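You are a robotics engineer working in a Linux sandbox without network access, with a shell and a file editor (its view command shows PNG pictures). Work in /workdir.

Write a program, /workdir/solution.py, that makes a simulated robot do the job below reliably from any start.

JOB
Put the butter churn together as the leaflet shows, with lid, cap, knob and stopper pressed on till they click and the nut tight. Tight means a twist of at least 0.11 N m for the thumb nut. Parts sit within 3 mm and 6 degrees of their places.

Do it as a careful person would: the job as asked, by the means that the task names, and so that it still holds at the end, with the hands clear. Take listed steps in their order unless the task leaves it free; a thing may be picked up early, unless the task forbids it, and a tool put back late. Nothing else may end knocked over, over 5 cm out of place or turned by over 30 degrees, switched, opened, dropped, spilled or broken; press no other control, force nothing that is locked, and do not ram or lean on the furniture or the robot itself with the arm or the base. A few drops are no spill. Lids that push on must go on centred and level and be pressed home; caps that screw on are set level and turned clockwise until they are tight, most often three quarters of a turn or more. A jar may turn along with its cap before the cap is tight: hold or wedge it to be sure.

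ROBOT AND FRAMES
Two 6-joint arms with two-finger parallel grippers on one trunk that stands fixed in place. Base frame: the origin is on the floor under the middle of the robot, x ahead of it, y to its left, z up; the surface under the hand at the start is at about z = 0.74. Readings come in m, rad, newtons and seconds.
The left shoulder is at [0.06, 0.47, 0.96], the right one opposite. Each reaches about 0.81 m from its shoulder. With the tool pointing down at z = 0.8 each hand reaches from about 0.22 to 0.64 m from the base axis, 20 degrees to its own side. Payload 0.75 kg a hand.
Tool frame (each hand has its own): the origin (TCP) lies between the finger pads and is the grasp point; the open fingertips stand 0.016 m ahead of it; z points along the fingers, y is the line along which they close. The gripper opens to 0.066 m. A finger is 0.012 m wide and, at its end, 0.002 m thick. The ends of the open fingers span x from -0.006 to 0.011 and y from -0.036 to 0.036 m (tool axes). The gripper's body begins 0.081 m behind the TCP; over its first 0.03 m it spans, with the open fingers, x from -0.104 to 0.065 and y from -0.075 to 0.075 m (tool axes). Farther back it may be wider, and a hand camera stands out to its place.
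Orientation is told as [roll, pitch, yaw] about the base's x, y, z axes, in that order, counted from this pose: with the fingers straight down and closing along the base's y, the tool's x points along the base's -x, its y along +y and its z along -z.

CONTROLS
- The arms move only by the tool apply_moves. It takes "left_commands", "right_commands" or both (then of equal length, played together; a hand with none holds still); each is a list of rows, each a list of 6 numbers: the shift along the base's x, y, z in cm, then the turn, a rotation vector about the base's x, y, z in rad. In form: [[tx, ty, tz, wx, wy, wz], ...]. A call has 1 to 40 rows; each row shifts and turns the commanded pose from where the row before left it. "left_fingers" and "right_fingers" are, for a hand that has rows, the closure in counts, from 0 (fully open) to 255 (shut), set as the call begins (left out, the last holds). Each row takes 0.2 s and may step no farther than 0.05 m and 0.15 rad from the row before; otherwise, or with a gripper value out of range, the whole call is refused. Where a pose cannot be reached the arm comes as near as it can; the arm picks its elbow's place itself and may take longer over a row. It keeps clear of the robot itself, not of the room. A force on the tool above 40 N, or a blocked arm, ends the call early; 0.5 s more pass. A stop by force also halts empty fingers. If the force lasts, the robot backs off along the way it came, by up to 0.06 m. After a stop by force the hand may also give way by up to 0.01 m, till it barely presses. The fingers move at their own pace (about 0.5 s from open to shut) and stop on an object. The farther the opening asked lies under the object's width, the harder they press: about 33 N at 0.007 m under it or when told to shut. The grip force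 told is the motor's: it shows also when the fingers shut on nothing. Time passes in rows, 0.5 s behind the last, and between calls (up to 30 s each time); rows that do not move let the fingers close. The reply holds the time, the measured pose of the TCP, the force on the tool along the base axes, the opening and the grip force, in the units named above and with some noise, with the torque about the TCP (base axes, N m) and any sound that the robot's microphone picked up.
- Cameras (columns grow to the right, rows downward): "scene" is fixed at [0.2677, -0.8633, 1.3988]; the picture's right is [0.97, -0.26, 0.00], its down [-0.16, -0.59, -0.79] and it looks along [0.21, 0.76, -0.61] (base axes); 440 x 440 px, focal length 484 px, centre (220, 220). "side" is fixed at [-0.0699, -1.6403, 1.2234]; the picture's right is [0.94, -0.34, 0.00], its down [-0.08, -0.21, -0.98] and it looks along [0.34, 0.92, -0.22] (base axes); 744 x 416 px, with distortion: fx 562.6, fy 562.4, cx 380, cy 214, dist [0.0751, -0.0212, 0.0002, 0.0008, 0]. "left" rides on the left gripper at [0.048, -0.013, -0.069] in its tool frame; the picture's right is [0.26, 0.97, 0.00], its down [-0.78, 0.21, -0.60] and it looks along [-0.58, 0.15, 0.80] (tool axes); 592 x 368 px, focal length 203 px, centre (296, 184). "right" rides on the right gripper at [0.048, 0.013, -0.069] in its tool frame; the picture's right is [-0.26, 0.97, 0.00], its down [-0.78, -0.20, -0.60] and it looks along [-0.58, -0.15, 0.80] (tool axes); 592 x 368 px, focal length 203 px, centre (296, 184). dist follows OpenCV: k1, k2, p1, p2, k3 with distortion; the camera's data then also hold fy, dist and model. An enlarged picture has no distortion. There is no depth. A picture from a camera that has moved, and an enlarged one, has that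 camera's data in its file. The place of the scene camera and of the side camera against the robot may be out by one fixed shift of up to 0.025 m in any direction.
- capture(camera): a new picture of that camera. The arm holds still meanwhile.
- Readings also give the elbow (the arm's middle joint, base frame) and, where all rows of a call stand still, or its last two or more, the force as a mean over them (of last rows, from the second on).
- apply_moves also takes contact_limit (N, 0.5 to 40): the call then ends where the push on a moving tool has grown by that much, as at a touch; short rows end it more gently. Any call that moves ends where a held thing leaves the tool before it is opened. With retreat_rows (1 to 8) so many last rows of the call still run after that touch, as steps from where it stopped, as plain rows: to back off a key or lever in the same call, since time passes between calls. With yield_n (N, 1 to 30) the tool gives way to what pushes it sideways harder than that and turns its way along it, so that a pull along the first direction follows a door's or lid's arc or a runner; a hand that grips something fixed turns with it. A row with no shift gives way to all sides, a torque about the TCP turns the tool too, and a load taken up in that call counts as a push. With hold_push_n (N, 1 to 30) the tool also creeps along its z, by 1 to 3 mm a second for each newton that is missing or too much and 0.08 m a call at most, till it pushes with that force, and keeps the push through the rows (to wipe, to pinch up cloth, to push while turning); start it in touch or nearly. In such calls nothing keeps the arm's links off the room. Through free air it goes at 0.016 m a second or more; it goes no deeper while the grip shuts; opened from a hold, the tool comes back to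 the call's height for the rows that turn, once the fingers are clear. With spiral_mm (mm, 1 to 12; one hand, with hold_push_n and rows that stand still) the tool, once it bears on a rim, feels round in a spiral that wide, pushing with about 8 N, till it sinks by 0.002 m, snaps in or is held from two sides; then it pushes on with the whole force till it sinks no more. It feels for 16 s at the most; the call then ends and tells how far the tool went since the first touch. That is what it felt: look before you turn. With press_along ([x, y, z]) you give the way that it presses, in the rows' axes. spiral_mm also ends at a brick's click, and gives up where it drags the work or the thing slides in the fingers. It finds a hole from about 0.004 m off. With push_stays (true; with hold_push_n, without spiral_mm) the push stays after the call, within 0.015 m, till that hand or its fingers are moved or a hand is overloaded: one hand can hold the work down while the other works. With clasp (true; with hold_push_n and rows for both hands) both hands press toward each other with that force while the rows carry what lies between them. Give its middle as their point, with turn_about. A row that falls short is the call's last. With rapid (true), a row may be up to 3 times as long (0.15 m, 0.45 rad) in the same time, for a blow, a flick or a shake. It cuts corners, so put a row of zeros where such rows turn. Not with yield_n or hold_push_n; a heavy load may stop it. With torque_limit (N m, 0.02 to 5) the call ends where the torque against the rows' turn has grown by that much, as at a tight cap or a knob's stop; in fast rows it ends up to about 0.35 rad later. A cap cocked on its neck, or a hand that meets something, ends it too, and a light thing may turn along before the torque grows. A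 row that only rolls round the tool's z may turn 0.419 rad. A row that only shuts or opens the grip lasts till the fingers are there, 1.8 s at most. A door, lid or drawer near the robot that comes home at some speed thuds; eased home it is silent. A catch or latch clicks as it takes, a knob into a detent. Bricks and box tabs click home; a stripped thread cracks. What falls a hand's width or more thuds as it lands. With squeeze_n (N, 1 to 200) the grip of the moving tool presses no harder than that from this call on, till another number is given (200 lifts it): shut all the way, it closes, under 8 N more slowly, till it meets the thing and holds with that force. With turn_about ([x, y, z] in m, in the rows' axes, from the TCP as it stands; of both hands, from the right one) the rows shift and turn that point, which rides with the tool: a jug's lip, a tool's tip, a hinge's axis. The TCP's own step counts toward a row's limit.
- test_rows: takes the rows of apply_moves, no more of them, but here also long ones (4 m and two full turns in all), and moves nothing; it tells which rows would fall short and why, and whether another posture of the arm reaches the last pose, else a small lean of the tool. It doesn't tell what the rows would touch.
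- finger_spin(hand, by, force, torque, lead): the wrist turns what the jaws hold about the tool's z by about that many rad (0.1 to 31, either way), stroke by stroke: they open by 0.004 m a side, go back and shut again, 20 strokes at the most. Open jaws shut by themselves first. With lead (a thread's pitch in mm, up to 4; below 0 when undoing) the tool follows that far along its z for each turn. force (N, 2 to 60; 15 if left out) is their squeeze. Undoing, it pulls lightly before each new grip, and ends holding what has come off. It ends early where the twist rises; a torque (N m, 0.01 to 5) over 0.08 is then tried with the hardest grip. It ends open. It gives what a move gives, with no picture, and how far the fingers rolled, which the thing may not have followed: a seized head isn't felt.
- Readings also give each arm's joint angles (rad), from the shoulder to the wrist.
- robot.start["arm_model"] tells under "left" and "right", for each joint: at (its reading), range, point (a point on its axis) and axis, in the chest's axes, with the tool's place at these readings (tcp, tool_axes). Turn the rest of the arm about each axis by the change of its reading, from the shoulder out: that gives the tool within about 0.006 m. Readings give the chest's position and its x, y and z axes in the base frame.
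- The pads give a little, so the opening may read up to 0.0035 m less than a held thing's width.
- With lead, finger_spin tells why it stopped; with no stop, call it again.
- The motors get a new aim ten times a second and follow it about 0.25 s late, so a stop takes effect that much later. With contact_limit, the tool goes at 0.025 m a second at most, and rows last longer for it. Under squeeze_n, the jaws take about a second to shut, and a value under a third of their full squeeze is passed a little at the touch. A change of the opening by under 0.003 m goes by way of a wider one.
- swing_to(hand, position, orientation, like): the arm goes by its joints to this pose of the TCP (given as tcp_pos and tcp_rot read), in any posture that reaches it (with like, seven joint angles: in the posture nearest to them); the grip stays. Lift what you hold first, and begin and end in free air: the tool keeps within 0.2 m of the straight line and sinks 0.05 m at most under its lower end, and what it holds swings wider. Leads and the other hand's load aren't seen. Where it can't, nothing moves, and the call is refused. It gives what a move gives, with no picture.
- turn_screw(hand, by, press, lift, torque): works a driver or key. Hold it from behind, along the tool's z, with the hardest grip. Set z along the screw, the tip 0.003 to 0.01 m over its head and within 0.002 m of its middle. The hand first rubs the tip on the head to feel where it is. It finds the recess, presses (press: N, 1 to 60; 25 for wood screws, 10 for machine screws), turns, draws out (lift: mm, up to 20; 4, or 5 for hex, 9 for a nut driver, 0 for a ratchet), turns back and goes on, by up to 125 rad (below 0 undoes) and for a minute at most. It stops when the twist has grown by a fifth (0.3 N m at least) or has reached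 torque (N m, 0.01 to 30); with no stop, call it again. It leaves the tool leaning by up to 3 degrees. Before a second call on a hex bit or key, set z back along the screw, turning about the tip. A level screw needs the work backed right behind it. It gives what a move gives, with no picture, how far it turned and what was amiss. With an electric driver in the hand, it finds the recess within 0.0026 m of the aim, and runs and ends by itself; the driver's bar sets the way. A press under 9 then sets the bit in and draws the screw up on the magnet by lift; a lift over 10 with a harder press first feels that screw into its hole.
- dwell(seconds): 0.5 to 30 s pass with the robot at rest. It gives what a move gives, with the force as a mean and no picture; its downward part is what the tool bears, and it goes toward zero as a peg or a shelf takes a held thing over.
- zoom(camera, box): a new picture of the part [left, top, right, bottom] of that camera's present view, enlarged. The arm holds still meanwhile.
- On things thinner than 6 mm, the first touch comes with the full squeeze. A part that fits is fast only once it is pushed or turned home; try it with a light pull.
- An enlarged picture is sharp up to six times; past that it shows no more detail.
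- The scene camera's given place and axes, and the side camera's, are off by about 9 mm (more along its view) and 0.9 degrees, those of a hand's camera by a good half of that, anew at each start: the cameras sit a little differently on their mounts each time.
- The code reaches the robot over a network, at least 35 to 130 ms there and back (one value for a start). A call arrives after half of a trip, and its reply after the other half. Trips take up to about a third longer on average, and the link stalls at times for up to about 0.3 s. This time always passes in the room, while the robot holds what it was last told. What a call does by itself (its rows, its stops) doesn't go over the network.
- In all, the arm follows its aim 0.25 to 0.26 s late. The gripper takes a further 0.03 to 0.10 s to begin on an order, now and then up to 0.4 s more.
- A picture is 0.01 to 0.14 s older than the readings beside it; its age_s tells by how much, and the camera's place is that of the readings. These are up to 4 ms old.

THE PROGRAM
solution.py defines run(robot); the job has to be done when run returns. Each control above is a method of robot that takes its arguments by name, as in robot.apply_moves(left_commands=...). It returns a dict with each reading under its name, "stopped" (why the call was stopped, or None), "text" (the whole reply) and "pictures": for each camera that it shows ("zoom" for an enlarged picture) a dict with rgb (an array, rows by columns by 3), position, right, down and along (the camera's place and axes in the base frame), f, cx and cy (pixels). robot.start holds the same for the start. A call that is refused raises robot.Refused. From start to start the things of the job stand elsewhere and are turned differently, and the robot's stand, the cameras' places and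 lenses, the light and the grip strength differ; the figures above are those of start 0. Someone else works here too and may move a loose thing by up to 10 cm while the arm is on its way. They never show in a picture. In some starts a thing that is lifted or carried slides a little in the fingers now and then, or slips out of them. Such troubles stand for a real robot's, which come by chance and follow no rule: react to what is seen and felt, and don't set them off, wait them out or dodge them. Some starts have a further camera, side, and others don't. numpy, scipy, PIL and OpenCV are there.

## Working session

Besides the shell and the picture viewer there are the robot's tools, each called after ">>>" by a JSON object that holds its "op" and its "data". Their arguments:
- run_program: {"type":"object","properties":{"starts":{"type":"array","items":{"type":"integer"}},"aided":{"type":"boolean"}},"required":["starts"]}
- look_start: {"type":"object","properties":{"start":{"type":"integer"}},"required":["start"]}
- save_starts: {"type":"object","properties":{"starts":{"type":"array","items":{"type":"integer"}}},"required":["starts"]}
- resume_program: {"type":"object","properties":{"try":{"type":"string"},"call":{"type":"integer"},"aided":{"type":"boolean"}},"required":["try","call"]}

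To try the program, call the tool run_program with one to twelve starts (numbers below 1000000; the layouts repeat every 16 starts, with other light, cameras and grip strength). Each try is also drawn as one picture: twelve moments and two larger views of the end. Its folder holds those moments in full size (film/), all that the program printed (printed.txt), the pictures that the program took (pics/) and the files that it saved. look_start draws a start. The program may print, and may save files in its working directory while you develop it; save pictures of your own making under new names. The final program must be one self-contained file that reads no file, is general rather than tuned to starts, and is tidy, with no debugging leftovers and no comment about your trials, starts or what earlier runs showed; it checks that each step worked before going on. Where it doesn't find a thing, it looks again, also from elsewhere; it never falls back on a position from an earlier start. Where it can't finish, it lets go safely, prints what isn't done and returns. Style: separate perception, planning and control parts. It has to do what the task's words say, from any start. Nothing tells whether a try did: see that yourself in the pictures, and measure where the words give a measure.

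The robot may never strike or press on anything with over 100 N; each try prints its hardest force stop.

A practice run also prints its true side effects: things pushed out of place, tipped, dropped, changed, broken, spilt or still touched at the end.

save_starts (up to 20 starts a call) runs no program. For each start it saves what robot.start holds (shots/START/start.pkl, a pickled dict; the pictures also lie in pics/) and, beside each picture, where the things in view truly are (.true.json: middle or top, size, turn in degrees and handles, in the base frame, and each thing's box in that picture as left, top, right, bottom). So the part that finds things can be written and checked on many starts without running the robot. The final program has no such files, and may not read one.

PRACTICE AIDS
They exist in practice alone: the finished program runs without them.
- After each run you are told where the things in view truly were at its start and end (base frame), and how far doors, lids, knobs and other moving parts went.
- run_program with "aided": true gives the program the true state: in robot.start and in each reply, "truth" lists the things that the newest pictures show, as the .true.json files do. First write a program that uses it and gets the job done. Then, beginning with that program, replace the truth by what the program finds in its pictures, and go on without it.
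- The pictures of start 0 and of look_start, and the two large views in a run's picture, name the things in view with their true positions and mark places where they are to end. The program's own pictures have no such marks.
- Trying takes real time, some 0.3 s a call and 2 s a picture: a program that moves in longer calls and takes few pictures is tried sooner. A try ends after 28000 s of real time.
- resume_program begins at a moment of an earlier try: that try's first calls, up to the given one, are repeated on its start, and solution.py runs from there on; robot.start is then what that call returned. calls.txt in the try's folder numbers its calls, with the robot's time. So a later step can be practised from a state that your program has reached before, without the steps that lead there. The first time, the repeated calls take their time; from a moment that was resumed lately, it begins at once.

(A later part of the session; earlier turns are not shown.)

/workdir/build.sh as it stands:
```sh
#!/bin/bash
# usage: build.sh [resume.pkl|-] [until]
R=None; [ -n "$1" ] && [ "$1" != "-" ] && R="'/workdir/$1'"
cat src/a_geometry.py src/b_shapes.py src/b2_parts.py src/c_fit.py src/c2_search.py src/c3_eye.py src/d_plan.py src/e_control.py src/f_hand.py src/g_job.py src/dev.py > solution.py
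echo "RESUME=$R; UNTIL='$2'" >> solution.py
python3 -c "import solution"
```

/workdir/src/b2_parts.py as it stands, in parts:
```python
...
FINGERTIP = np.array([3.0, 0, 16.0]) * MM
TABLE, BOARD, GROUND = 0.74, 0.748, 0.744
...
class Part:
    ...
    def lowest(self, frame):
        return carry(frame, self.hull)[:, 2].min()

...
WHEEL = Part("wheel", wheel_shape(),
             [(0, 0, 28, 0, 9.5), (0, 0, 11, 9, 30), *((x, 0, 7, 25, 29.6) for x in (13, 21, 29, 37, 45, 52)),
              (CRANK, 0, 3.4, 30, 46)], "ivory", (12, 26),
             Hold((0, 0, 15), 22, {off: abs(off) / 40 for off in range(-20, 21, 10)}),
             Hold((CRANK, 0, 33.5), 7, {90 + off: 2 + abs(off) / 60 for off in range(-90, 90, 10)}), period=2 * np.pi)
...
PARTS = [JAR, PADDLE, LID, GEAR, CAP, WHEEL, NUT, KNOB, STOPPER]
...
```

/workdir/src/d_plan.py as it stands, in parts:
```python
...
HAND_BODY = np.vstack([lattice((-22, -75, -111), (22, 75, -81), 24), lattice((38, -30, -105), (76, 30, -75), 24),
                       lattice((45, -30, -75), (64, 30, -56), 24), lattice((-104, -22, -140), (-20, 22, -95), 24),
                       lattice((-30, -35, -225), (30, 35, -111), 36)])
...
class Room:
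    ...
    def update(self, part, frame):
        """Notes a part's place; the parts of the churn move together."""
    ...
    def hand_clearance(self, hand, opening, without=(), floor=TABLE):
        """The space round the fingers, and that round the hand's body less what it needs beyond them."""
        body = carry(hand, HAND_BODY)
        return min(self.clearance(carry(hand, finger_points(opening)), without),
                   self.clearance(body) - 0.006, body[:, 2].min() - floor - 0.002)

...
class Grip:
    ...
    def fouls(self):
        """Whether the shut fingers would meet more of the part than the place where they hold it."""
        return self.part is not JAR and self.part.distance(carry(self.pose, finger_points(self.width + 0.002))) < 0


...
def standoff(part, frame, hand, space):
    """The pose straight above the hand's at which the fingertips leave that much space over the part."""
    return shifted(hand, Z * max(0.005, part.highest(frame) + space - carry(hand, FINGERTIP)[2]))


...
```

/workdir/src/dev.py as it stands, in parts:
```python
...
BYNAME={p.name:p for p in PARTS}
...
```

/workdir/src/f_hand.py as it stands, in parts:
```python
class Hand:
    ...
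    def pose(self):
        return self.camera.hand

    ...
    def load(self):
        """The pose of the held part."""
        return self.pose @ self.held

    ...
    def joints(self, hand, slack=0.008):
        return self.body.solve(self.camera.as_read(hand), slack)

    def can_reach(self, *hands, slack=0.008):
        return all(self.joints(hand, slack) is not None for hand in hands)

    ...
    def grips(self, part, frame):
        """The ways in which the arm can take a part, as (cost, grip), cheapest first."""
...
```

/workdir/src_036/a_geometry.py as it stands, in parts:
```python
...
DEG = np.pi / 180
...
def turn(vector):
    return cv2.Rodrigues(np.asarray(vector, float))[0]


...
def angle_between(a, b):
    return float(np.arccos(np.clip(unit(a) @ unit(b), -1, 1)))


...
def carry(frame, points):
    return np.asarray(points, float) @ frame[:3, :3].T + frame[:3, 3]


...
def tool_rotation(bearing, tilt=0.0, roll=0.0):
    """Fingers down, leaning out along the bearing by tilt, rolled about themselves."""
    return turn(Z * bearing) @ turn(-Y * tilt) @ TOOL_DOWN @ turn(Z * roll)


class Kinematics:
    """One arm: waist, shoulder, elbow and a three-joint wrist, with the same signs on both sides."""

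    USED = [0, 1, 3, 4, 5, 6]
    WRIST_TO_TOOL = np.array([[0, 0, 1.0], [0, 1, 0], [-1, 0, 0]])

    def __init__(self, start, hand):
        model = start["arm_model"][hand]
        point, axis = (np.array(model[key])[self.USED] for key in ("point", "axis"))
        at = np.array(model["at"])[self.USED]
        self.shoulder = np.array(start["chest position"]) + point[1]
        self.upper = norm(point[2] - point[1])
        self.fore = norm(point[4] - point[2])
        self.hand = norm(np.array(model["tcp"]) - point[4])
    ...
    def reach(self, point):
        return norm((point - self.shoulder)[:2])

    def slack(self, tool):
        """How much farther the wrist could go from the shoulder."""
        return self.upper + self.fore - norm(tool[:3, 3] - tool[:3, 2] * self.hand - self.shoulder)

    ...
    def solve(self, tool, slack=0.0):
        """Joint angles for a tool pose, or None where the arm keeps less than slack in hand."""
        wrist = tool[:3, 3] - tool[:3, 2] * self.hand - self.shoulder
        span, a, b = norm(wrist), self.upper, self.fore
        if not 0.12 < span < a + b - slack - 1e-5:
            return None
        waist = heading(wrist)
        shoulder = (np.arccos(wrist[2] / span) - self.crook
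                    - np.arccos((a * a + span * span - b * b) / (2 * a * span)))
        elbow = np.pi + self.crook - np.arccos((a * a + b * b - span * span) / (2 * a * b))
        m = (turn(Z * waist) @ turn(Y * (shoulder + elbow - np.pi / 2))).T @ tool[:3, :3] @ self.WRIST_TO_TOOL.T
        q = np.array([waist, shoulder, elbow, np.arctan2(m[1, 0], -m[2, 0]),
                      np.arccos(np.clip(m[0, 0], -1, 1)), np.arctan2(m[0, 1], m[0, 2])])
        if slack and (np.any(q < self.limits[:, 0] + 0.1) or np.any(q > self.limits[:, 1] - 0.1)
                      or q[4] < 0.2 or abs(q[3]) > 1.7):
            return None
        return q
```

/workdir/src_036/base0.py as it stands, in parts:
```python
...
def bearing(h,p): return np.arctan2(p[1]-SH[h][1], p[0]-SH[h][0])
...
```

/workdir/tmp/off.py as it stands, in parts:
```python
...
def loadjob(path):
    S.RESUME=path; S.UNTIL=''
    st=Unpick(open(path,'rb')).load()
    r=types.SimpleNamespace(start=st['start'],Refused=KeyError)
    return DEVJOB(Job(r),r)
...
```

```bash
cd /workdir; cat src/c_fit.py src/c2_search.py
```

```text
# =============================================================================
# Perception
# =============================================================================

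class View:
    """A picture with the pose of its camera and the things that stand in its way."""

    def __init__(self, picture, camera=None, screens=()):
        self.rgb = picture["rgb"]
        self.f, self.centre = picture["f"], np.array([picture["cx"], picture["cy"]]) - 0.5
        self.camera = camera_pose(picture) if camera is None else camera
        self.screens = list(screens)
        self.size = np.array(self.rgb.shape[1::-1])
        self.tones = np.log(self.rgb.astype(np.float32) + 20)
        self.blurs = {}

    @property
    def eye(self):
        return self.camera[:3, 3]

    def blurred(self, sigma):
        if sigma not in self.blurs:
            self.blurs[sigma] = cv2.GaussianBlur(self.tones, (0, 0), sigma)
        return self.blurs[sigma]

    def project(self, points):
        local = (np.asarray(points) - self.eye) @ self.camera[:3, :3]
        return self.centre + self.f * local[..., :2] / np.maximum(local[..., 2:], 1e-3)

    def ray(self, pixels):
        flat = (np.asarray(pixels, float) - self.centre) / self.f
        return unit(np.concatenate([flat, np.ones_like(flat[..., :1])], axis=-1) @ self.camera[:3, :3].T)

    def on_level(self, pixels, height):
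        rays = self.ray(pixels)
        return self.eye + rays * (height - self.eye[2]) / np.minimum(rays[..., 2:], -1e-3)

    def scale(self, point):
        """Pixels per metre at a point."""
        return self.f / np.maximum((point - self.eye) @ self.camera[:3, 2], 0.02)

    def shows(self, points, margin=3):
        pixels = self.project(points)
        free = np.all((pixels > margin) & (pixels < self.size - 1 - margin), axis=1)
        for shape, frame in self.screens:
            back = inverse(frame)
            free &= ~shape.hides(carry(back, points), carry(back, self.eye))
        return free

    def edges(self, shape, frame):
        """A shape's edge points in its own frame, their pixels and their normals in the picture."""
        points, tangents = shape.outline(carry(inverse(frame), self.eye))
        placed = carry(frame, points)
        pixels = self.project(placed)
        along = self.project(placed + tangents @ frame[:3, :3].T * 1e-4) - pixels
        keep = self.shows(placed) & (np.hypot(*along.T) > 0.15e-4 * self.scale(frame[:3, 3]))
        return points[keep], pixels[keep], unit(along[keep])[:, ::-1] * [1, -1]

    def steps(self, pixels, normals, pace, reach=9, most=4):
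        """Offsets and strengths of the strongest colour steps across each edge point."""
        image = self.blurred(round(max(0.6, 0.55 * pace), 1))
        offsets = np.arange(-reach - 2, reach + 3) * pace
        across = pixels[:, None] + offsets[None, :, None] * normals[:, None]
        aside = (normals[:, ::-1] * [1, -1])[:, None] * max(pace, 1.2)
        lines = [cv2.remap(image, (across + k * aside).astype(np.float32), None, cv2.INTER_LINEAR,
                           borderMode=cv2.BORDER_REPLICATE) for k in (-1, 0, 1)]
        mean = sum(lines) / 3
        slope = np.sqrt(np.mean((mean[:, 2:] - mean[:, :-2]) ** 2, axis=2))
        sideways = np.sqrt(np.mean((lines[2] - lines[0])[:, 2:-2] ** 2, axis=2)) * pace / max(pace, 1.2)
        left, middle, right = slope[:, :-2], slope[:, 1:-1], slope[:, 2:]
        peak = (middle > left) & (middle >= right) & (middle > 1.3 * sideways)
        faint = max(0.02, 2.5 * np.median(slope.min(axis=1) + np.quantile(slope, 0.3, axis=1)))
        strength = np.where(peak, middle ** 2 / (middle ** 2 + (1.5 * faint) ** 2), 0)
        place = offsets[2:-2] + pace * 0.5 * (left - right) / np.minimum(left - 2 * middle + right, -1e-6) * peak
        best = np.argsort(-middle * peak, axis=1)[:, :most]
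        return np.take_along_axis(place, best, 1), np.take_along_axis(strength, best, 1)


def camera_pose(picture):
    axes = Rotation.from_matrix(np.array([picture["right"], picture["down"], picture["along"]]).T)
    return pose(picture["position"], axes.as_matrix())


class Fit:
    """A fitted pose, the share of the edges that were found, and the pose's uncertainty."""

    def __init__(self, frame, score=0.0, count=0, spread_of_pose=None):
        self.frame, self.score, self.count, self.covariance = frame, score, count, spread_of_pose
        self.colour, self.shown, self.hand = 0.5, 1.0, None

    @property
    def merit(self):
        return self.score * (0.5 + 0.5 * self.colour) * min(1.0, self.count / 40)

    @property
    def tilt_doubt(self):
        return np.inf if self.covariance is None else float(np.sqrt(np.linalg.eigvalsh(self.covariance[3:5, 3:5])[-1]))

    def doubt(self, point=(0, 0, 0)):
        """Standard deviation of a point of the thing, in its worst direction."""
        if self.covariance is None:
            return np.inf
        rates = np.hstack([np.eye(3), np.cross(np.eye(3), np.asarray(point, float)).T])
        return float(np.sqrt(np.linalg.eigvalsh(rates @ self.covariance @ rates.T)[-1]))


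def fit_pose(shape, guess, views, search=2 * MM, freedom=(20 * MM, 0.3, 0.3), anchor=None):
    """Moves a shape from a guess until its edges lie on the pictures' edges.

    freedom says how far the place, the lean and the spin may differ from the anchor's.
    A thing that changes between the views has a list of shapes.
    """
    shapes = shape if isinstance(shape, list) else [shape] * len(views)
    frame, anchor = guess.copy(), guess if anchor is None else anchor
    stiffness = np.diag(1 / np.repeat(freedom, (3, 2, 1)) ** 2)
    finest = min(1 / view.scale(frame[:3, 3]) for view in views)
    widths = [search]
    while widths[-1] > 3.5 * finest:
        widths.append(widths[-1] * 0.55)
    for width in widths + [widths[-1]]:
        matches = []
        for view, shown in zip(views, shapes):
            points, pixels, normals = view.edges(shown, frame)
            scales = view.scale(carry(frame, points))
            near = scales > 1.45 * scales.min(initial=np.inf)
            for group in (near, ~near):
                if group.sum() >= 8:
                    scale = scales[group].mean()
                    offsets, strengths = view.steps(pixels[group], normals[group], max(0.8, width * scale / 7))
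                    found = np.sum(pixels[group] * normals[group], axis=1)[:, None] + offsets
                    matches.append((view, points[group], normals[group], found, strengths,
                                    max(0.7, width * scale / 4), scale))
        if not matches:
            return Fit(guess)
        linear = [(*edge_misses(view, frame, points, normals, found), strengths, sigma)
                  for view, points, normals, found, strengths, sigma, _ in matches]
        homeward = np.r_[frame[:3, :3].T @ (anchor[:3, 3] - frame[:3, 3]),
                         turn_vector(frame[:3, :3].T @ anchor[:3, :3])]
        step = np.zeros(6)
        for ease in (1.6, 1.2, 1.0, 0.8):
            normal, pull = stiffness.copy(), stiffness @ homeward
            for misses, rates, strengths, sigma in linear:
                likely = strengths * np.exp(-0.5 * ((misses - (rates @ step)[:, None]) / (sigma * ease)) ** 2)
                weights = likely / (likely.sum(axis=1, keepdims=True) + 0.15) / (sigma * ease) ** 2
                normal += rates.T @ (rates * weights.sum(axis=1)[:, None])
                pull += rates.T @ np.sum(weights * misses, axis=1)
            step = np.linalg.solve(normal, pull)
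        frame = frame @ pose(step[:3], turn(step[3:]))
    hits = []
    for view, points, normals, found, strengths, _, scale in matches:
        misses, _ = edge_misses(view, frame, points, normals, found)
        hits.append(np.max(strengths * np.exp(-0.5 * (misses / max(0.9, 0.18 * MM * scale)) ** 2), axis=1))
    hits = np.concatenate(hits)
    return Fit(frame, float(hits.mean()), len(hits), np.linalg.inv(normal))


def edge_misses(view, frame, points, normals, found):
    """Pixels from each edge point to its candidates, and how they change with the pose."""
    seen = inverse(view.camera) @ frame
    local = carry(seen, points)
    flat = local[:, :2] / local[:, 2:]
    misses = found - np.sum((view.centre + view.f * flat) * normals, axis=1)[:, None]
    gradient = view.f / local[:, 2:] * np.c_[normals, -np.sum(normals * flat, axis=1)] @ seen[:3, :3]
    return misses, np.hstack([gradient, np.cross(points, gradient)])




# The merit from which a fit counts as the part, and that from which no other stance or place is tried.
FOUND, LIKELY, SURE = 0.27, 0.42, 0.55

# Hue in degrees, its tolerance, and the least and greatest saturation of each coloured material.
HUES = {"red": (0, 14, 0.36, 1.0), "blue": (213, 22, 0.42, 1.0), "green": (138, 35, 0.22, 1.0),
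        "wood": (28, 10, 0.33, 0.78), "brass": (42, 13, 0.62, 1.0), "ivory": (36, 22, 0.10, 0.36)}


def ramp(values, low, high):
    return np.clip((values - low) / (high - low), 0, 1)


def material_maps(rgb):
    """For each material, how well each pixel's colour suits it."""
    hue, saturation, value = cv2.split(cv2.cvtColor(rgb.astype(np.float32) / 255, cv2.COLOR_RGB2HSV))
    maps = {name: ramp(np.abs(wrap(hue - middle, 360)), 1.5 * width, 0.7 * width) * ramp(value, 0.06, 0.14)
            * ramp(saturation, low - 0.06, low + 0.04) * ramp(saturation, high + 0.1, high)
            for name, (middle, width, low, high) in HUES.items()}
    maps["ivory"] = np.maximum(maps["ivory"], 0.75 * ramp(saturation, 0.25, 0.15)) * ramp(value, 0.25, 0.45)
    maps["black"] = ramp(value, 0.36, 0.2) * ramp(saturation * value, 0.12, 0.05)
    maps["steel"] = ramp(saturation, 0.35, 0.2) * ramp(value, 0.12, 0.25)
    return np.array([maps[name] for name in MATERIALS])


def direction_maps(view):
    """For each of eight directions, how clear an edge with that normal lies near each pixel."""
    across, down = (cv2.Sobel(view.blurred(0.7), cv2.CV_32F, *order) / 4 for order in ((1, 0), (0, 1)))
    xx, yy, xy = (np.mean(a * b, axis=2) for a, b in ((across, across), (down, down), (across, down)))
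    power, angle = np.hypot(xx - yy, 2 * xy), np.arctan2(2 * xy, xx - yy) / 2
    clear = power / (power + max(0.05, 2.5 * np.sqrt(np.median(power))) ** 2)
    maps = [(clear * np.cos(angle - k * np.pi / 8) ** 12).astype(np.float32) for k in range(8)]
    return np.array([0.5 * m + 0.5 * cv2.dilate(m, np.ones((3, 3))) for m in maps])


def aimed(view, point, scale, half):
    """The view turned toward a point, at so many pixels per metre there and so many to each side."""
    rotation = turn_onto(view.camera[:3, 2], point - view.eye) @ view.camera[:3, :3]
    f = scale * norm(point - view.eye)
    source, target = (np.array([[a, 0, c[0]], [0, a, c[1]], [0, 0, 1]])
                      for a, c in ((view.f, view.centre), (f, (half, half))))
    warp = source @ view.camera[:3, :3].T @ rotation @ np.linalg.inv(target)
    smooth = cv2.GaussianBlur(view.rgb, (0, 0), max(0.3, 0.4 * view.scale(point) / scale))
    rgb = cv2.warpPerspective(smooth, warp, (2 * half + 1,) * 2, flags=cv2.INTER_LINEAR | cv2.WARP_INVERSE_MAP,
                              borderMode=cv2.BORDER_REPLICATE)
    return View({"rgb": rgb, "f": f, "cx": half + 0.5, "cy": half + 0.5}, pose(view.eye, rotation))


def slide(shape, guesses, view, radius, grain):
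    """Slides each guessed pose across the view; gives (score, pose) at its best place, best first."""
    outlines = []
    for guess in guesses:
        points, _, _ = view.edges(shape, guess)
        outlines.append(carry(guess, points))
    shown = np.vstack(outlines)
    if len(shown) < 8:
        return []
    middle = (shown.min(axis=0) + shown.max(axis=0)) / 2
    scale = min(1 / grain, view.scale(middle))
    travel = int(radius * scale) + 1
    size = int(np.linalg.norm(shown - middle, axis=1).max() * scale * 1.3) + 2
    local = aimed(view, middle, scale, travel + size)
    local.screens = view.screens
    maps = np.concatenate([direction_maps(local), material_maps(local.rgb)])
    windows = np.lib.stride_tricks.sliding_window_view(maps, (2 * travel + 1,) * 2, axis=(1, 2))
    offsets = np.hypot(*np.mgrid[-travel:travel + 1, -travel:travel + 1]) / travel
    results = []
    for guess in guesses:
        _, pixels, normals = local.edges(shape, guess)
        spots, materials = shape.patches(carry(inverse(guess), view.eye))
        seen = local.shows(carry(guess, spots))
        directions = np.round(np.arctan2(normals[:, 1], normals[:, 0]) * 8 / np.pi).astype(int) % 8
        scores = -0.05 * offsets ** 2
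        for weight, layers, places in ((0.7, directions, pixels),
                                       (0.3, 8 + materials[seen], local.project(carry(guess, spots[seen])))):
            some = np.random.default_rng(0).permutation(len(layers))[:300]
            if len(some):
                columns, rows = np.clip(np.round(places[some]).astype(int) - travel, 0, 2 * size).T
                scores = scores + weight * windows[layers[some], rows, columns].mean(axis=0)
        row, column = np.unravel_index(np.argmax(scores), scores.shape)
        ray = local.ray(local.centre + (column - travel, row - travel))
        results.append((scores[row, column], turned_about(guess, turn_onto(middle - view.eye, ray), view.eye)))
    return sorted(results, key=lambda result: -result[0])


class Survey:
    """A view spread out on a level, in which the patches that may be parts are picked out."""

    STEP = 2 * MM

    def __init__(self, view, middle, radius):
        offsets = np.arange(-radius, radius, self.STEP)
        self.view = view
        self.points = np.dstack([*np.meshgrid(middle[0] + offsets, middle[1] + offsets),
                                 np.full((len(offsets),) * 2, middle[2])])
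        self.free = view.shows(self.points.reshape(-1, 3)).reshape(self.points.shape[:2])
        smooth = cv2.GaussianBlur(view.rgb, (0, 0), max(0.4, 0.3 * view.scale(middle) * self.STEP))
        rgb = cv2.remap(smooth, view.project(self.points).astype(np.float32), None, cv2.INTER_LINEAR,
                        borderMode=cv2.BORDER_REPLICATE)
        self.materials = dict(zip(MATERIALS, material_maps(rgb)))
        self.tones, ground = (np.log(image + np.float32(20)) for image in (rgb, cv2.medianBlur(rgb, 35)))
        self.contrast = ramp(np.abs(self.tones - ground).max(axis=2), 0.04, 0.2)
        self.inside = ndimage.binary_erosion(self.free, iterations=2)

    def blobs(self, material, radius):
        """How much more of a material there is at each place than round it."""
        suits = self.materials[material]
        if material in ("ivory", "steel"):
            suits = 0.3 * (1 - self.materials["green"]) + 0.7 * np.maximum(suits, 0.6 * self.materials["steel"])
            suits = suits * self.contrast
        inner, outer = (cv2.GaussianBlur((suits * self.inside).astype(np.float32), (0, 0), share * radius / self.STEP,
                                         borderType=cv2.BORDER_CONSTANT) for share in (0.6, 1.3))
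        return inner - outer

    def rings(self, radii):
        """How well edges follow circles of these radii round each place."""
        across, down = (cv2.Sobel(self.tones.mean(axis=2), cv2.CV_32F, *order) / 4 for order in ((1, 0), (0, 1)))
        edges = (across + 1j * down) ** 2
        edges *= self.inside / (np.abs(edges) + 0.05 ** 2)
        reach = int(max(radii) / self.STEP) + 4
        offsets = np.add.outer(1j * np.arange(-reach, reach + 1), np.arange(-reach, reach + 1))
        kernel = sum(np.exp(-0.5 * (np.abs(offsets) - radius / self.STEP) ** 2) for radius in radii)
        return signal.fftconvolve(edges, kernel / kernel.sum() * np.exp(-2j * np.angle(offsets)), "same").real

    def patches(self, part):
        """The places where the part's mark may be, as (strength, point). The glass shows by the rings of its foot."""
        strength = self.rings(JAR_RINGS * MM) if part is JAR else self.blobs(part.material, part.mark[1])
        peaks = (strength > 0.07) & (strength == ndimage.maximum_filter(strength, int(3 * part.mark[1] / self.STEP)))
        level = self.points[0, 0, 2] + part.mark[0] - 0.01
        return [(float(value), self.view.on_level(self.view.project(point), level))
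                for value, point in zip(strength[peaks], self.points[peaks])]

    def share(self, material, points):
        """How much of the ground at the points is of a material."""
        cells = np.round((np.asarray(points)[:, :2] - self.points[0, 0, :2]) / self.STEP).astype(int)
        columns, rows = np.clip(cells, 0, len(self.free) - 1).T
        free = self.free[rows, columns]
        return float(self.materials[material][rows, columns][free].mean()) if free.any() else 0.0


def standing_poses(part, point):
    """The part upright, turned every way, with its mark at a point."""
    return [spun(angle, point - Z * part.mark[0]) for angle in np.arange(0, part.period or DEG, 10 * DEG)]


def spun_poses(part, frame, most=7.5 * DEG):
    """The part turned either way, by so much at most."""
    most, step = min(most, part.period / 2), (2.5 if most < 10 * DEG else 5) * DEG
    return [frame @ spun(k * step) for k in sorted(range(-round(most / step), round(most / step) + 1), key=abs)]


def leaning_poses(part, frame, angles, count=6):
    """The part tipped about its mark by these angles (degrees) in all directions."""
    pivot = carry(frame, Z * part.mark[0])
    return [turned_about(frame, turn(way * angle * DEG), pivot) for angle in angles for way in circle(count)]


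def fallen_poses(part, point):
    """The part on its side, with its mark over a point that was found for it standing."""
    spins = np.arange(0, part.period or DEG, 45 * DEG)
    poses = [frame for spin in spins
             for frame in leaning_poses(part, spun(spin, point - Z * part.mark[0]), [part.lies], 24)]
    return [shifted(frame, Z * (point[2] - part.mark[0] - part.lowest(frame))) for frame in poses]
```

```bash
cd /workdir; cat src/c3_eye.py; cat tmp/o4.py tmp/off.py
```

```text
def colour_share(shape, frame, view):
    """How well the picture's colours agree with the shape's materials."""
    spots, materials = shape.patches(carry(inverse(frame), view.eye))
    spots = carry(frame, spots)
    seen = view.shows(spots)
    if not seen.any():
        return 0.5
    pixels = view.project(spots[seen]).astype(np.float32)[None]
    colours = cv2.remap(cv2.blur(view.rgb, (3, 3)), pixels, None, cv2.INTER_LINEAR)
    return float(material_maps(colours)[materials[seen], 0, np.arange(seen.sum())].mean())


def best_fit(shape, guesses, view, radius, freedom, depths=(0,), keep=4):
    """Searches a view round the guesses, nearer and farther too, and fits the likeliest."""
    size = float(np.ptp(shape.creases[:, :3], axis=0).max())
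    grain = float(np.clip(size / 50, 0.4 * MM, 1.3 * MM))
    middle = shape.creases[:, :3].mean(axis=0)
    guesses = [shifted(guess, unit(carry(guess, middle) - view.eye) * depth) for guess in guesses for depth in depths]
    if size > 0.11 and radius > 0.007:
        guesses += [shifted(guesses[len(depths) // 2], way * share * radius) for share in (0.4, 0.8) for way in circle(8)]
    best = Fit(guesses[0])
    for _, guess in slide(shape, guesses, view, radius, grain)[:keep]:
        fit = fit_pose(shape, guess, [view], max(3.5 * grain, 2 * MM), freedom)
        fit.colour = colour_share(shape, fit.frame, view)
        if fit.merit > best.merit:
            best = fit
    if size > 0.07 and freedom[1] > 0.03:
        best = rocked(shape, best, view, freedom)
    best.shown = best.count / max(len(shape.outline(carry(inverse(best.frame), view.eye))[0]), 1)
    return best


def rocked(shape, fit, view, freedom):
    """A tall or wide thing can fit at its foot and miss at its top: tries it leaning each way."""
    for lap in range(3):
        start = fit
        for way in circle(6) @ turn(Z * lap):
            other = fit_pose(shape, start.frame @ pose(rotation=turn(way * 2 * DEG)), [view], 3 * MM, freedom)
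            if other.score > fit.score + 0.01 and other.count > 0.8 * fit.count:
                fit = other
        if fit is start:
            break
    fit.colour = colour_share(shape, fit.frame, view)
    return fit


def any_stance(part, fit, guess, measure):
    """Where a part does not fit upright, tries whether it leans on an edge or has fallen over."""
    if fit.merit >= SURE or part in (JAR, LID):
        return fit
    frame = fit.frame if fit.merit > 0.2 else guess
    point = carry(frame, Z * part.mark[0])
    stances = [leaning_poses(part, spun(heading(frame[:3, 0]), point - Z * part.mark[0]), (14, 28))]
    if part.lies:
        stances.append(fallen_poses(part, np.r_[point[:2], part.mark[0] + part.lowest(frame)]))
    for other in map(measure, stances):
        if other.merit > fit.merit + 0.04:
            fit = other
    return fit


def settled(part, fit, level=GROUND):
    """Sets a fitted part down on a level, and discounts a fit that is far off it or mostly hidden."""
    raised = part.lowest(fit.frame) - level
    fit.score *= ramp(fit.shown, 0.2, 0.65) * ramp(abs(raised), 0.045, 0.025)
    fit.frame = shifted(fit.frame, -Z * raised)
    return fit


def search(part, surveys, known, mistaken, level=GROUND):
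    """The best fit of a part in the surveys, away from the known parts and from places that have proved wrong."""
    known = {other: frame for other, frame in known.items() if other is not part}
    radius = 0.012 + 0.1 * part.size

    def measure(view, poses):
        view = copy.copy(view)
        view.screens = view.screens + [(other.shape, frame) for other, frame in known.items()
                                       if norm((frame[:3, 3] - poses[0][:3, 3])[:2]) < other.size + part.size]
        return settled(part, best_fit(part.shape, poses, view, radius, (20 * MM, 0.2, 0.3)), level)

    def is_free(view, point):
        hidden = (other.shape.hides(carry(inverse(frame), [point - Z * 0.01]), carry(inverse(frame), view.eye))[0]
                  for other, frame in known.items() if other is not JAR)
        return not any(hidden) and all(norm((point - wrong)[:2]) > 0.03 for wrong in mistaken)

    spots = sorted(((strength, survey.view, point) for survey in surveys for strength, point in survey.patches(part)
                    if is_free(survey.view, point)), key=lambda spot: -spot[0])
    tried = []
    for strength, view, point in spots[:12]:
        poses = standing_poses(part, point)
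        fit = measure(view, poses)
        if fit.merit >= SURE:
            return fit
        tried.append((strength + fit.merit, view, poses[0], fit))
    best = Fit(pose())
    for _, view, guess, fit in sorted(tried, key=lambda entry: -entry[0])[:5]:
        best = max(best, any_stance(part, fit, guess, partial(measure, view)), key=lambda fit: fit.merit)
        if best.merit >= SURE:
            break
    return best


class HandCamera:
    """The camera on one hand. It measures its own place from the fingers, and the hand's true lean from
    things known to stand upright, so that it can tell where the fingers truly point."""

    def __init__(self, robot, arm):
        self.robot, self.arm = robot, arm
        self.blank = View(robot.start["pictures"][arm.hand])
        self.given = inverse(arm.tool) @ self.blank.camera
        self.mount = self.given.copy()
        self.lean = np.zeros(3)

    def twist(self, point):
        return turn(turn(Z * self.arm.body.bearing(point)) @ self.lean)

    def true(self, tool):
        return pose(tool[:3, 3], self.twist(tool[:3, 3]) @ tool[:3, :3])

    def as_read(self, hand):
        return pose(hand[:3, 3], self.twist(hand[:3, 3]).T @ hand[:3, :3])

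    @property
    def hand(self):
        return self.true(self.arm.tool)

    def view(self, points=None, margin=0.0, screens=()):
        """A new picture, enlarged to the given points and a margin round them."""
        self.blank.camera = self.hand @ self.mount
        picture = take_picture(self.robot, self.arm.hand, self.blank, points, margin)
        self.arm.notice(camera_pose(picture) @ inverse(self.given))
        hand = self.hand
        view = View(picture, hand @ self.mount, [(jaws(self.arm.width), hand), *screens])
        view.hand = hand
        return view

    def locate(self, shape, guesses, radius, freedom=(10 * MM, 0.08, 0.2), depths=(0,), screens=(), keep=4):
        """Finds a shape within a radius of the guesses, and looks closer where that pays."""
        corners = shape.creases[::5, :3]
        view = self.view(np.vstack([carry(guess, corners) for guess in guesses]), radius, screens)
        fit = best_fit(shape, guesses, view, radius, freedom, depths, keep)
        if fit.merit > 0.15 and radius > 0.25 * np.ptp(corners, axis=0).max():
            view = self.view(carry(fit.frame, corners), 3 * MM, screens)
            fit = best_fit(shape, [fit.frame], view, 3 * MM, freedom, (-2 * MM, 0, 2 * MM), 2)
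        fit.hand = view.hand
        SHOW(view, shape, fit)  #dev
        return fit

    def track(self, shape, frame, screens=(), freedom=(3 * MM, 0.004, 0.003)):
        """Follows a shape whose turn is known and whose place is nearly so, even where little of it shows."""
        view = self.view(carry(frame, shape.creases[::5, :3]), 4 * MM, screens)
        fit = max((fit_pose(shape, frame, [view], search * MM, freedom) for search in (1.5, 4)), key=lambda f: f.score)
        fit.colour, fit.hand = colour_share(shape, fit.frame, view), view.hand
        SHOW(view, shape, fit)  #dev
        return fit

    def foresee(self, shape, frame, hand, screens=(), point=(0, 0, 0)):
        """How uncertain a point of a shape would be if it were measured with the hand in a pose."""
        self.blank.camera, self.blank.screens = hand @ self.mount, [(jaws(self.arm.width), hand), *screens]
        points, _, normals = self.blank.edges(shape, frame)
        _, rates = edge_misses(self.blank, frame, points, normals, 0.0)
        prior = np.diag(1 / np.repeat((20 * MM, 0.03, 0.1), (3, 2, 1)) ** 2)
        return Fit(frame, spread_of_pose=np.linalg.inv(rates.T @ rates + prior)).doubt(point)

    def level(self, fit, gain=1.0):
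        """Learns the hand's lean from a thing that stands upright; moves the fit to match."""
        correction = turn(gain * turn_vector(turn_onto(fit.frame[:3, 2], Z)))
        pivot = fit.hand[:3, 3]
        self.lean = turn(-Z * self.arm.body.bearing(pivot)) @ turn_vector(correction @ self.twist(pivot))
        fit.frame, fit.hand = (turned_about(frame, correction, pivot) for frame in (fit.frame, fit.hand))

    def finger_views(self):
        """The fingers as they stand, wide and enlarged, in the tool's frame."""
        tips = carry(self.hand, [FINGERTIP + Y * side * self.arm.width / 2 for side in (-1, 1)])
        views = [self.view(), self.view(tips, 0.018)]
        for view in views:
            view.camera, view.screens = self.given, []
        return [(jaws(self.arm.width), view) for view in views]

    def calibrate(self, sights):
        shapes, views = map(list, zip(*sights))
        guesses = [pose(unit(FINGERTIP - self.given[:3, 3]) * depth) for depth in np.arange(-14, 15, 4) * MM]
        fit = max((fit_pose(shapes, guess, views, 3 * MM, (6 * MM, 0.01, 0.01), pose())
                   for _, guess in slide(shapes[0], guesses, views[0], 0.016, 0.5 * MM)[:3]), key=lambda f: f.score)
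        self.mount = inverse(fit.frame) @ self.given
        log('calib', self.arm.hand, round(fit.score, 2), fit.frame[:3, 3] * 1e3, turn_vector(fit.frame[:3, :3]) / DEG)  #dev
        return fit.score > 0.55


def take_picture(robot, camera, wide, points=None, margin=0.0):
    """The camera's whole picture, or the part of it that holds the points."""
    if points is not None:
        points = np.asarray(points)
        pixels = wide.project(points)
        border = (margin * (1.0 + 0.5 * np.linalg.norm(pixels - wide.centre, axis=1) / wide.f)
                  * np.array([wide.scale(point) for point in points]))[:, None]
        low, high = (np.clip(corner, 0, wide.size) for corner in
                     ((pixels - border).min(axis=0), (pixels + border).max(axis=0)))
        share = max(np.max((high - low) / wide.size), 1 / 6)
        if share < 0.85:
            half = wide.size * share / 2
            middle = np.clip((low + high) / 2, half, wide.size - half)
            box = [int(round(v)) for v in (*(middle - half), *(middle + half))]
            return robot.zoom(camera=camera, box=box)["pictures"]["zoom"]
    return robot.capture(camera=camera)["pictures"][camera]
import sys
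sys.path.insert(0,'/workdir/tmp')
from off import *
job=loadjob('runs/036_start2/ck_survey.pkl')
for run in sys.argv[1:]:
    T=pickle.load(open(sorted(glob.glob(run+'/s*.pkl'))[-1],'rb'))['truth']; room=job.room; room.places.clear(); room.back=.6
    for p in PARTS:
        t=T[p.name]; R=turn(Z*t['yaw']*DEG)@turn(Y*t['tilt']*DEG); room.update(p,pose(np.array(t['centre'])-R@(p.middle+(X*.0153 if p is WHEEL else 0)),R))
    line=run[-7:]; t0=time.time()
    for p in PARTS:
        (c,g),h=min(((h.best_grip(p),h) for h in job.hands),key=lambda x:x[0][0])
        if g is None: line+=f' | {p.name} NONE'
        elif c>1.2:
            H=room.places[p]@g.pose
            line+=f' | {p.name} {c:.1f} L{angle_between(g.pose[:3,2],-Z)/DEG:.0f} s{h.body.slack(H)*1e3:.0f} b{(carry(H,HAND_BODY)[:,2].min()-p.lowest(room.places[p]))*1e3:.0f}'+('' if g.firm else ' LOOSE')
        room.places.pop(p)
    print(line,f'{time.time()-t0:.0f}s',flush=True)
import sys,glob,pickle,time,types
sys.path.insert(0,'/workdir')
from solution import *
import solution as S
def loadjob(path):
    S.RESUME=path; S.UNTIL=''
    st=Unpick(open(path,'rb')).load()
    r=types.SimpleNamespace(start=st['start'],Refused=KeyError)
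    return DEVJOB(Job(r),r)
if __name__=='__main__':
  for ck,part in (('runs/036_start9/ck_lid.pkl',GEAR),('runs/036_start5/ck_nut.pkl',KNOB)):
    job=loadjob(ck); fr=job.room.places[part]; print(fmt(fr),job.room.back)
    for h in job.hands:
        G=h.grips(part,fr); print(h.name,len(G),h.best_grip(part)[0])
        for c,g in G[:8]:
            way=[fr@g,fr@g@pose(-Z*.025),fr@standoff(part,g,.028)]
            op=h.opening_for(part)
            print('  ',round(c,2),round(angle_between((fr@g)[:3,2],-Z)/DEG),h.joints(fr@g),[round(job.room.clearance(carry(w,finger_points(op)),[part])*1e3) for w in way],[round(job.room.clearance(carry(w,HAND_BODY))*1e3) for w in way],round(carry(way[0],HAND_BODY)[:,2].min(),3),h.can_reach(way[-1]))
```

```bash
cd /workdir; cat > tmp/o5.py <<'EOF'
import sys
sys.path.insert(0,'/workdir/tmp')
from off import *
job=loadjob('runs/036_start2/ck_survey.pkl')
run=sys.argv[1]; part=BYNAME[sys.argv[2]]
T=pickle.load(open(sorted(glob.glob(run+'/s*.pkl'))[-1],'rb'))['truth']; room=job.room; room.places.clear(); room.back=.6
for p in PARTS:
    t=T[p.name]; R=turn(Z*t['yaw']*DEG)@turn(Y*t['tilt']*DEG); room.update(p,pose(np.array(t['centre'])-R@(p.middle+(X*.0153 if p is WHEEL else 0)),R))
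    print(p.name,t['centre'],t['tilt'])
for p in PARTS[:PARTS.index(part)]: room.places.pop(p)
fr=room.places[part]; print(room.back)
for h in job.hands:
    G=h.grips(part,fr); print(h.name,len(G),h.body.reach(fr[:3,3]))
    for c,g in G[:14]:
        H=fr@g.pose
        way=[H,standoff(part,fr,H,0),standoff(part,fr,H,.02)]
        print('  ',round(c,2),round(angle_between(H[:3,2],-Z)/DEG),h.joints(H),[round(h.body.slack(w)*1e3) for w in way],[h.can_reach(w) for w in way],g.fouls(),[round(room.hand_clearance(w,g.opening,[part],part.lowest(fr))*1e3) for w in way])
EOF
./build.sh; python3 tmp/o5.py runs/034_start2 knob
```

```text
jar [0.478, -0.152, 0.805] 0
paddle [0.625, -0.029, 0.814] 0
lid [0.492, 0.31, 0.777] 0
gear [0.569, -0.163, 0.745] 0
cap [0.527, -0.529, 0.754] 0
wheel [0.631, -0.504, 0.771] 0
nut [0.484, -0.46, 0.754] 0
knob [0.788, -0.417, 0.756] 0
stopper [0.42, -0.397, 0.759] 0
0.8324479580059987
left 0 1.1473717096041718
right 0 0.7297272367124582
```

```bash
cd /workdir; cat >> tmp/o5.py <<'EOF'
h=job.hands[1]; b=h.body; print(b.upper,b.fore,b.hand,b.limits,b.shoulder)
for lean in range(40,91,5):
  for sp in (0,):
    R=tool_rotation(b.bearing(fr[:3,3]),lean*DEG,0)
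    for roll in (0,np.pi):
        H=pose(carry(fr,Z*.02),R@turn(Z*roll))@pose(-FINGERTIP)
        print(lean,round(roll),round(b.slack(H)*1e3),b.solve(H), round((carry(H,HAND_BODY)[:,2].min()-TABLE)*1e3))
EOF
python3 tmp/o5.py runs/034_start2 knob | tail -30
```

```text
left 0 1.1473717096041718
right 0 0.7297272367124582
0.3058490804302017 0.29994599513912507 0.19981063535257576 [[-3.05  3.05]
 [-1.82  1.22]
 [ 0.03  3.11]
 [-3.05  3.05]
 [-1.83  2.2 ]
 [-3.05  3.05]] [ 0.06 -0.47  0.96]
40 0 12 [ 0.07  1.24  0.59  0.    0.62 -0.  ] 36
40 3 16 [0.07 1.21 0.66 0.   0.58 3.14] 36
45 0 25 [ 0.07  1.17  0.77 -0.    0.42  0.  ] 28
45 3 29 [0.07 1.15 0.81 0.   0.39 3.14] 23
50 0 36 [ 0.07  1.13  0.89 -0.    0.24  0.  ] 20
50 3 40 [0.07 1.13 0.92 0.   0.22 3.14] 9
55 0 46 [ 0.07  1.12  0.98 -0.    0.08  0.  ] 11
55 3 49 [ 0.07  1.12  1.01 -0.    0.06 -3.14] -4
60 0 54 [ 0.07  1.12  1.05 -3.14  0.07  3.14] 2
60 3 56 [ 0.07  1.12  1.06 -3.14  0.09 -0.  ] -17
65 0 60 [ 0.07  1.13  1.09 -3.14  0.21  3.14] -8
65 3 61 [ 0.07  1.13  1.1  -3.14  0.23 -0.  ] -30
70 0 64 [ 0.07  1.15  1.12  3.14  0.35 -3.14] -17
70 3 64 [ 0.07  1.16  1.13  3.14  0.36 -0.  ] -43
75 0 65 [ 0.07  1.18  1.13 -3.14  0.47  3.14] -27
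75 3 65 [ 0.07  1.19  1.13 -3.14  0.49 -0.  ] -55
80 0 64 [ 0.07  1.21  1.12  3.14  0.59 -3.14] -36
80 3 63 [ 0.07  1.23  1.12  3.14  0.6  -0.  ] -66
85 0 61 [0.07 1.26 1.1  3.14 0.7  3.14] -45
85 3 59 [ 0.07  1.28  1.09 -3.14  0.71 -0.  ] -77
90 0 55 [ 0.07  1.31  1.06  3.14  0.8  -3.14] -53
90 3 53 [ 0.07  1.33  1.04  3.14  0.8  -0.  ] -87
```

```bash
cd /workdir; python3 - <<'EOF'
import re
p='src/a_geometry.py'; s=open(p).read()
s=s.replace("""        if slack and (np.any(q < self.limits[:, 0] + 0.1) or np.any(q > self.limits[:, 1] - 0.1)
                      or q[4] < 0.2 or abs(q[3]) > 1.7):""","""        if slack and (np.any(q < self.limits[:, 0] + self.MARGINS) or np.any(q > self.limits[:, 1] - self.MARGINS)
                      or q[4] < 0.2 or abs(q[3]) > 1.7):""")
s=s.replace("""    USED = [0, 1, 3, 4, 5, 6]
""","""    USED = [0, 1, 3, 4, 5, 6]
    MARGINS = np.array([0.1, 0.03, 0.1, 0.1, 0.1, 0.1])
""")
open(p,'w').write(s)
EOF
./build.sh; python3 tmp/o4.py runs/034_start{0,1,2,3,4,5,6,7} runs/035_start{8,9,10,11,12,13,14,15}
```

```text
_start0 | nut 1.4 L20 s49 b52 | knob 2.5 L45 s49 b27 1s
_start1 | jar 2.0 L30 s43 b142 | wheel 2.4 L20 s40 b84 | knob 1.7 L25 s41 b57 1s
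_start2 | paddle 2.7 L50 s51 b124 | knob 3.0 L50 s36 b19 1s
_start3 | paddle 1.4 L20 s56 b169 | cap 1.8 L30 s52 b37 | wheel 2.0 L30 s49 b35 | knob 2.2 L40 s45 b35 1s
_start4 | paddle 2.7 L50 s43 b124 | cap 1.3 L15 s42 b58 | wheel 2.5 L45 s46 b26 | knob 1.8 L30 s51 b50 1s
_start5 | knob 2.6 L45 s41 b27 | stopper 1.6 L25 s44 b54 1s
_start6 | jar 2.2 L35 s46 b134 | paddle 1.4 L20 s55 b169 | gear 1.2 L15 s51 b57 1s
_start7 | jar 1.9 L30 s51 b142 | stopper 2.5 L55 s47 b94 1s
_start8 | wheel 3.8 L60 s39 b27 | knob 1.6 L20 s40 b64 1s
_start9 | gear 2.3 L40 s52 b21 1s
start10 | jar 1.5 L20 s47 b156 | paddle 2.7 L50 s46 b124 | cap 2.0 L35 s52 b30 1s
start11 | knob 1.4 L20 s45 b64 | stopper 2.0 L20 s52 b24 1s
start12 | cap 1.9 L30 s42 b37 | nut 1.4 L20 s53 b52 1s
start13 | jar 1.6 L20 s42 b156 | stopper 2.0 L35 s48 b39 1s
start14 | jar 2.1 L35 s45 b134 | cap 1.9 L30 s46 b37 | knob 1.6 L25 s47 b57 1s
start15 | jar 2.3 L40 s46 b127 | knob 1.3 L15 s39 b71 1s
```

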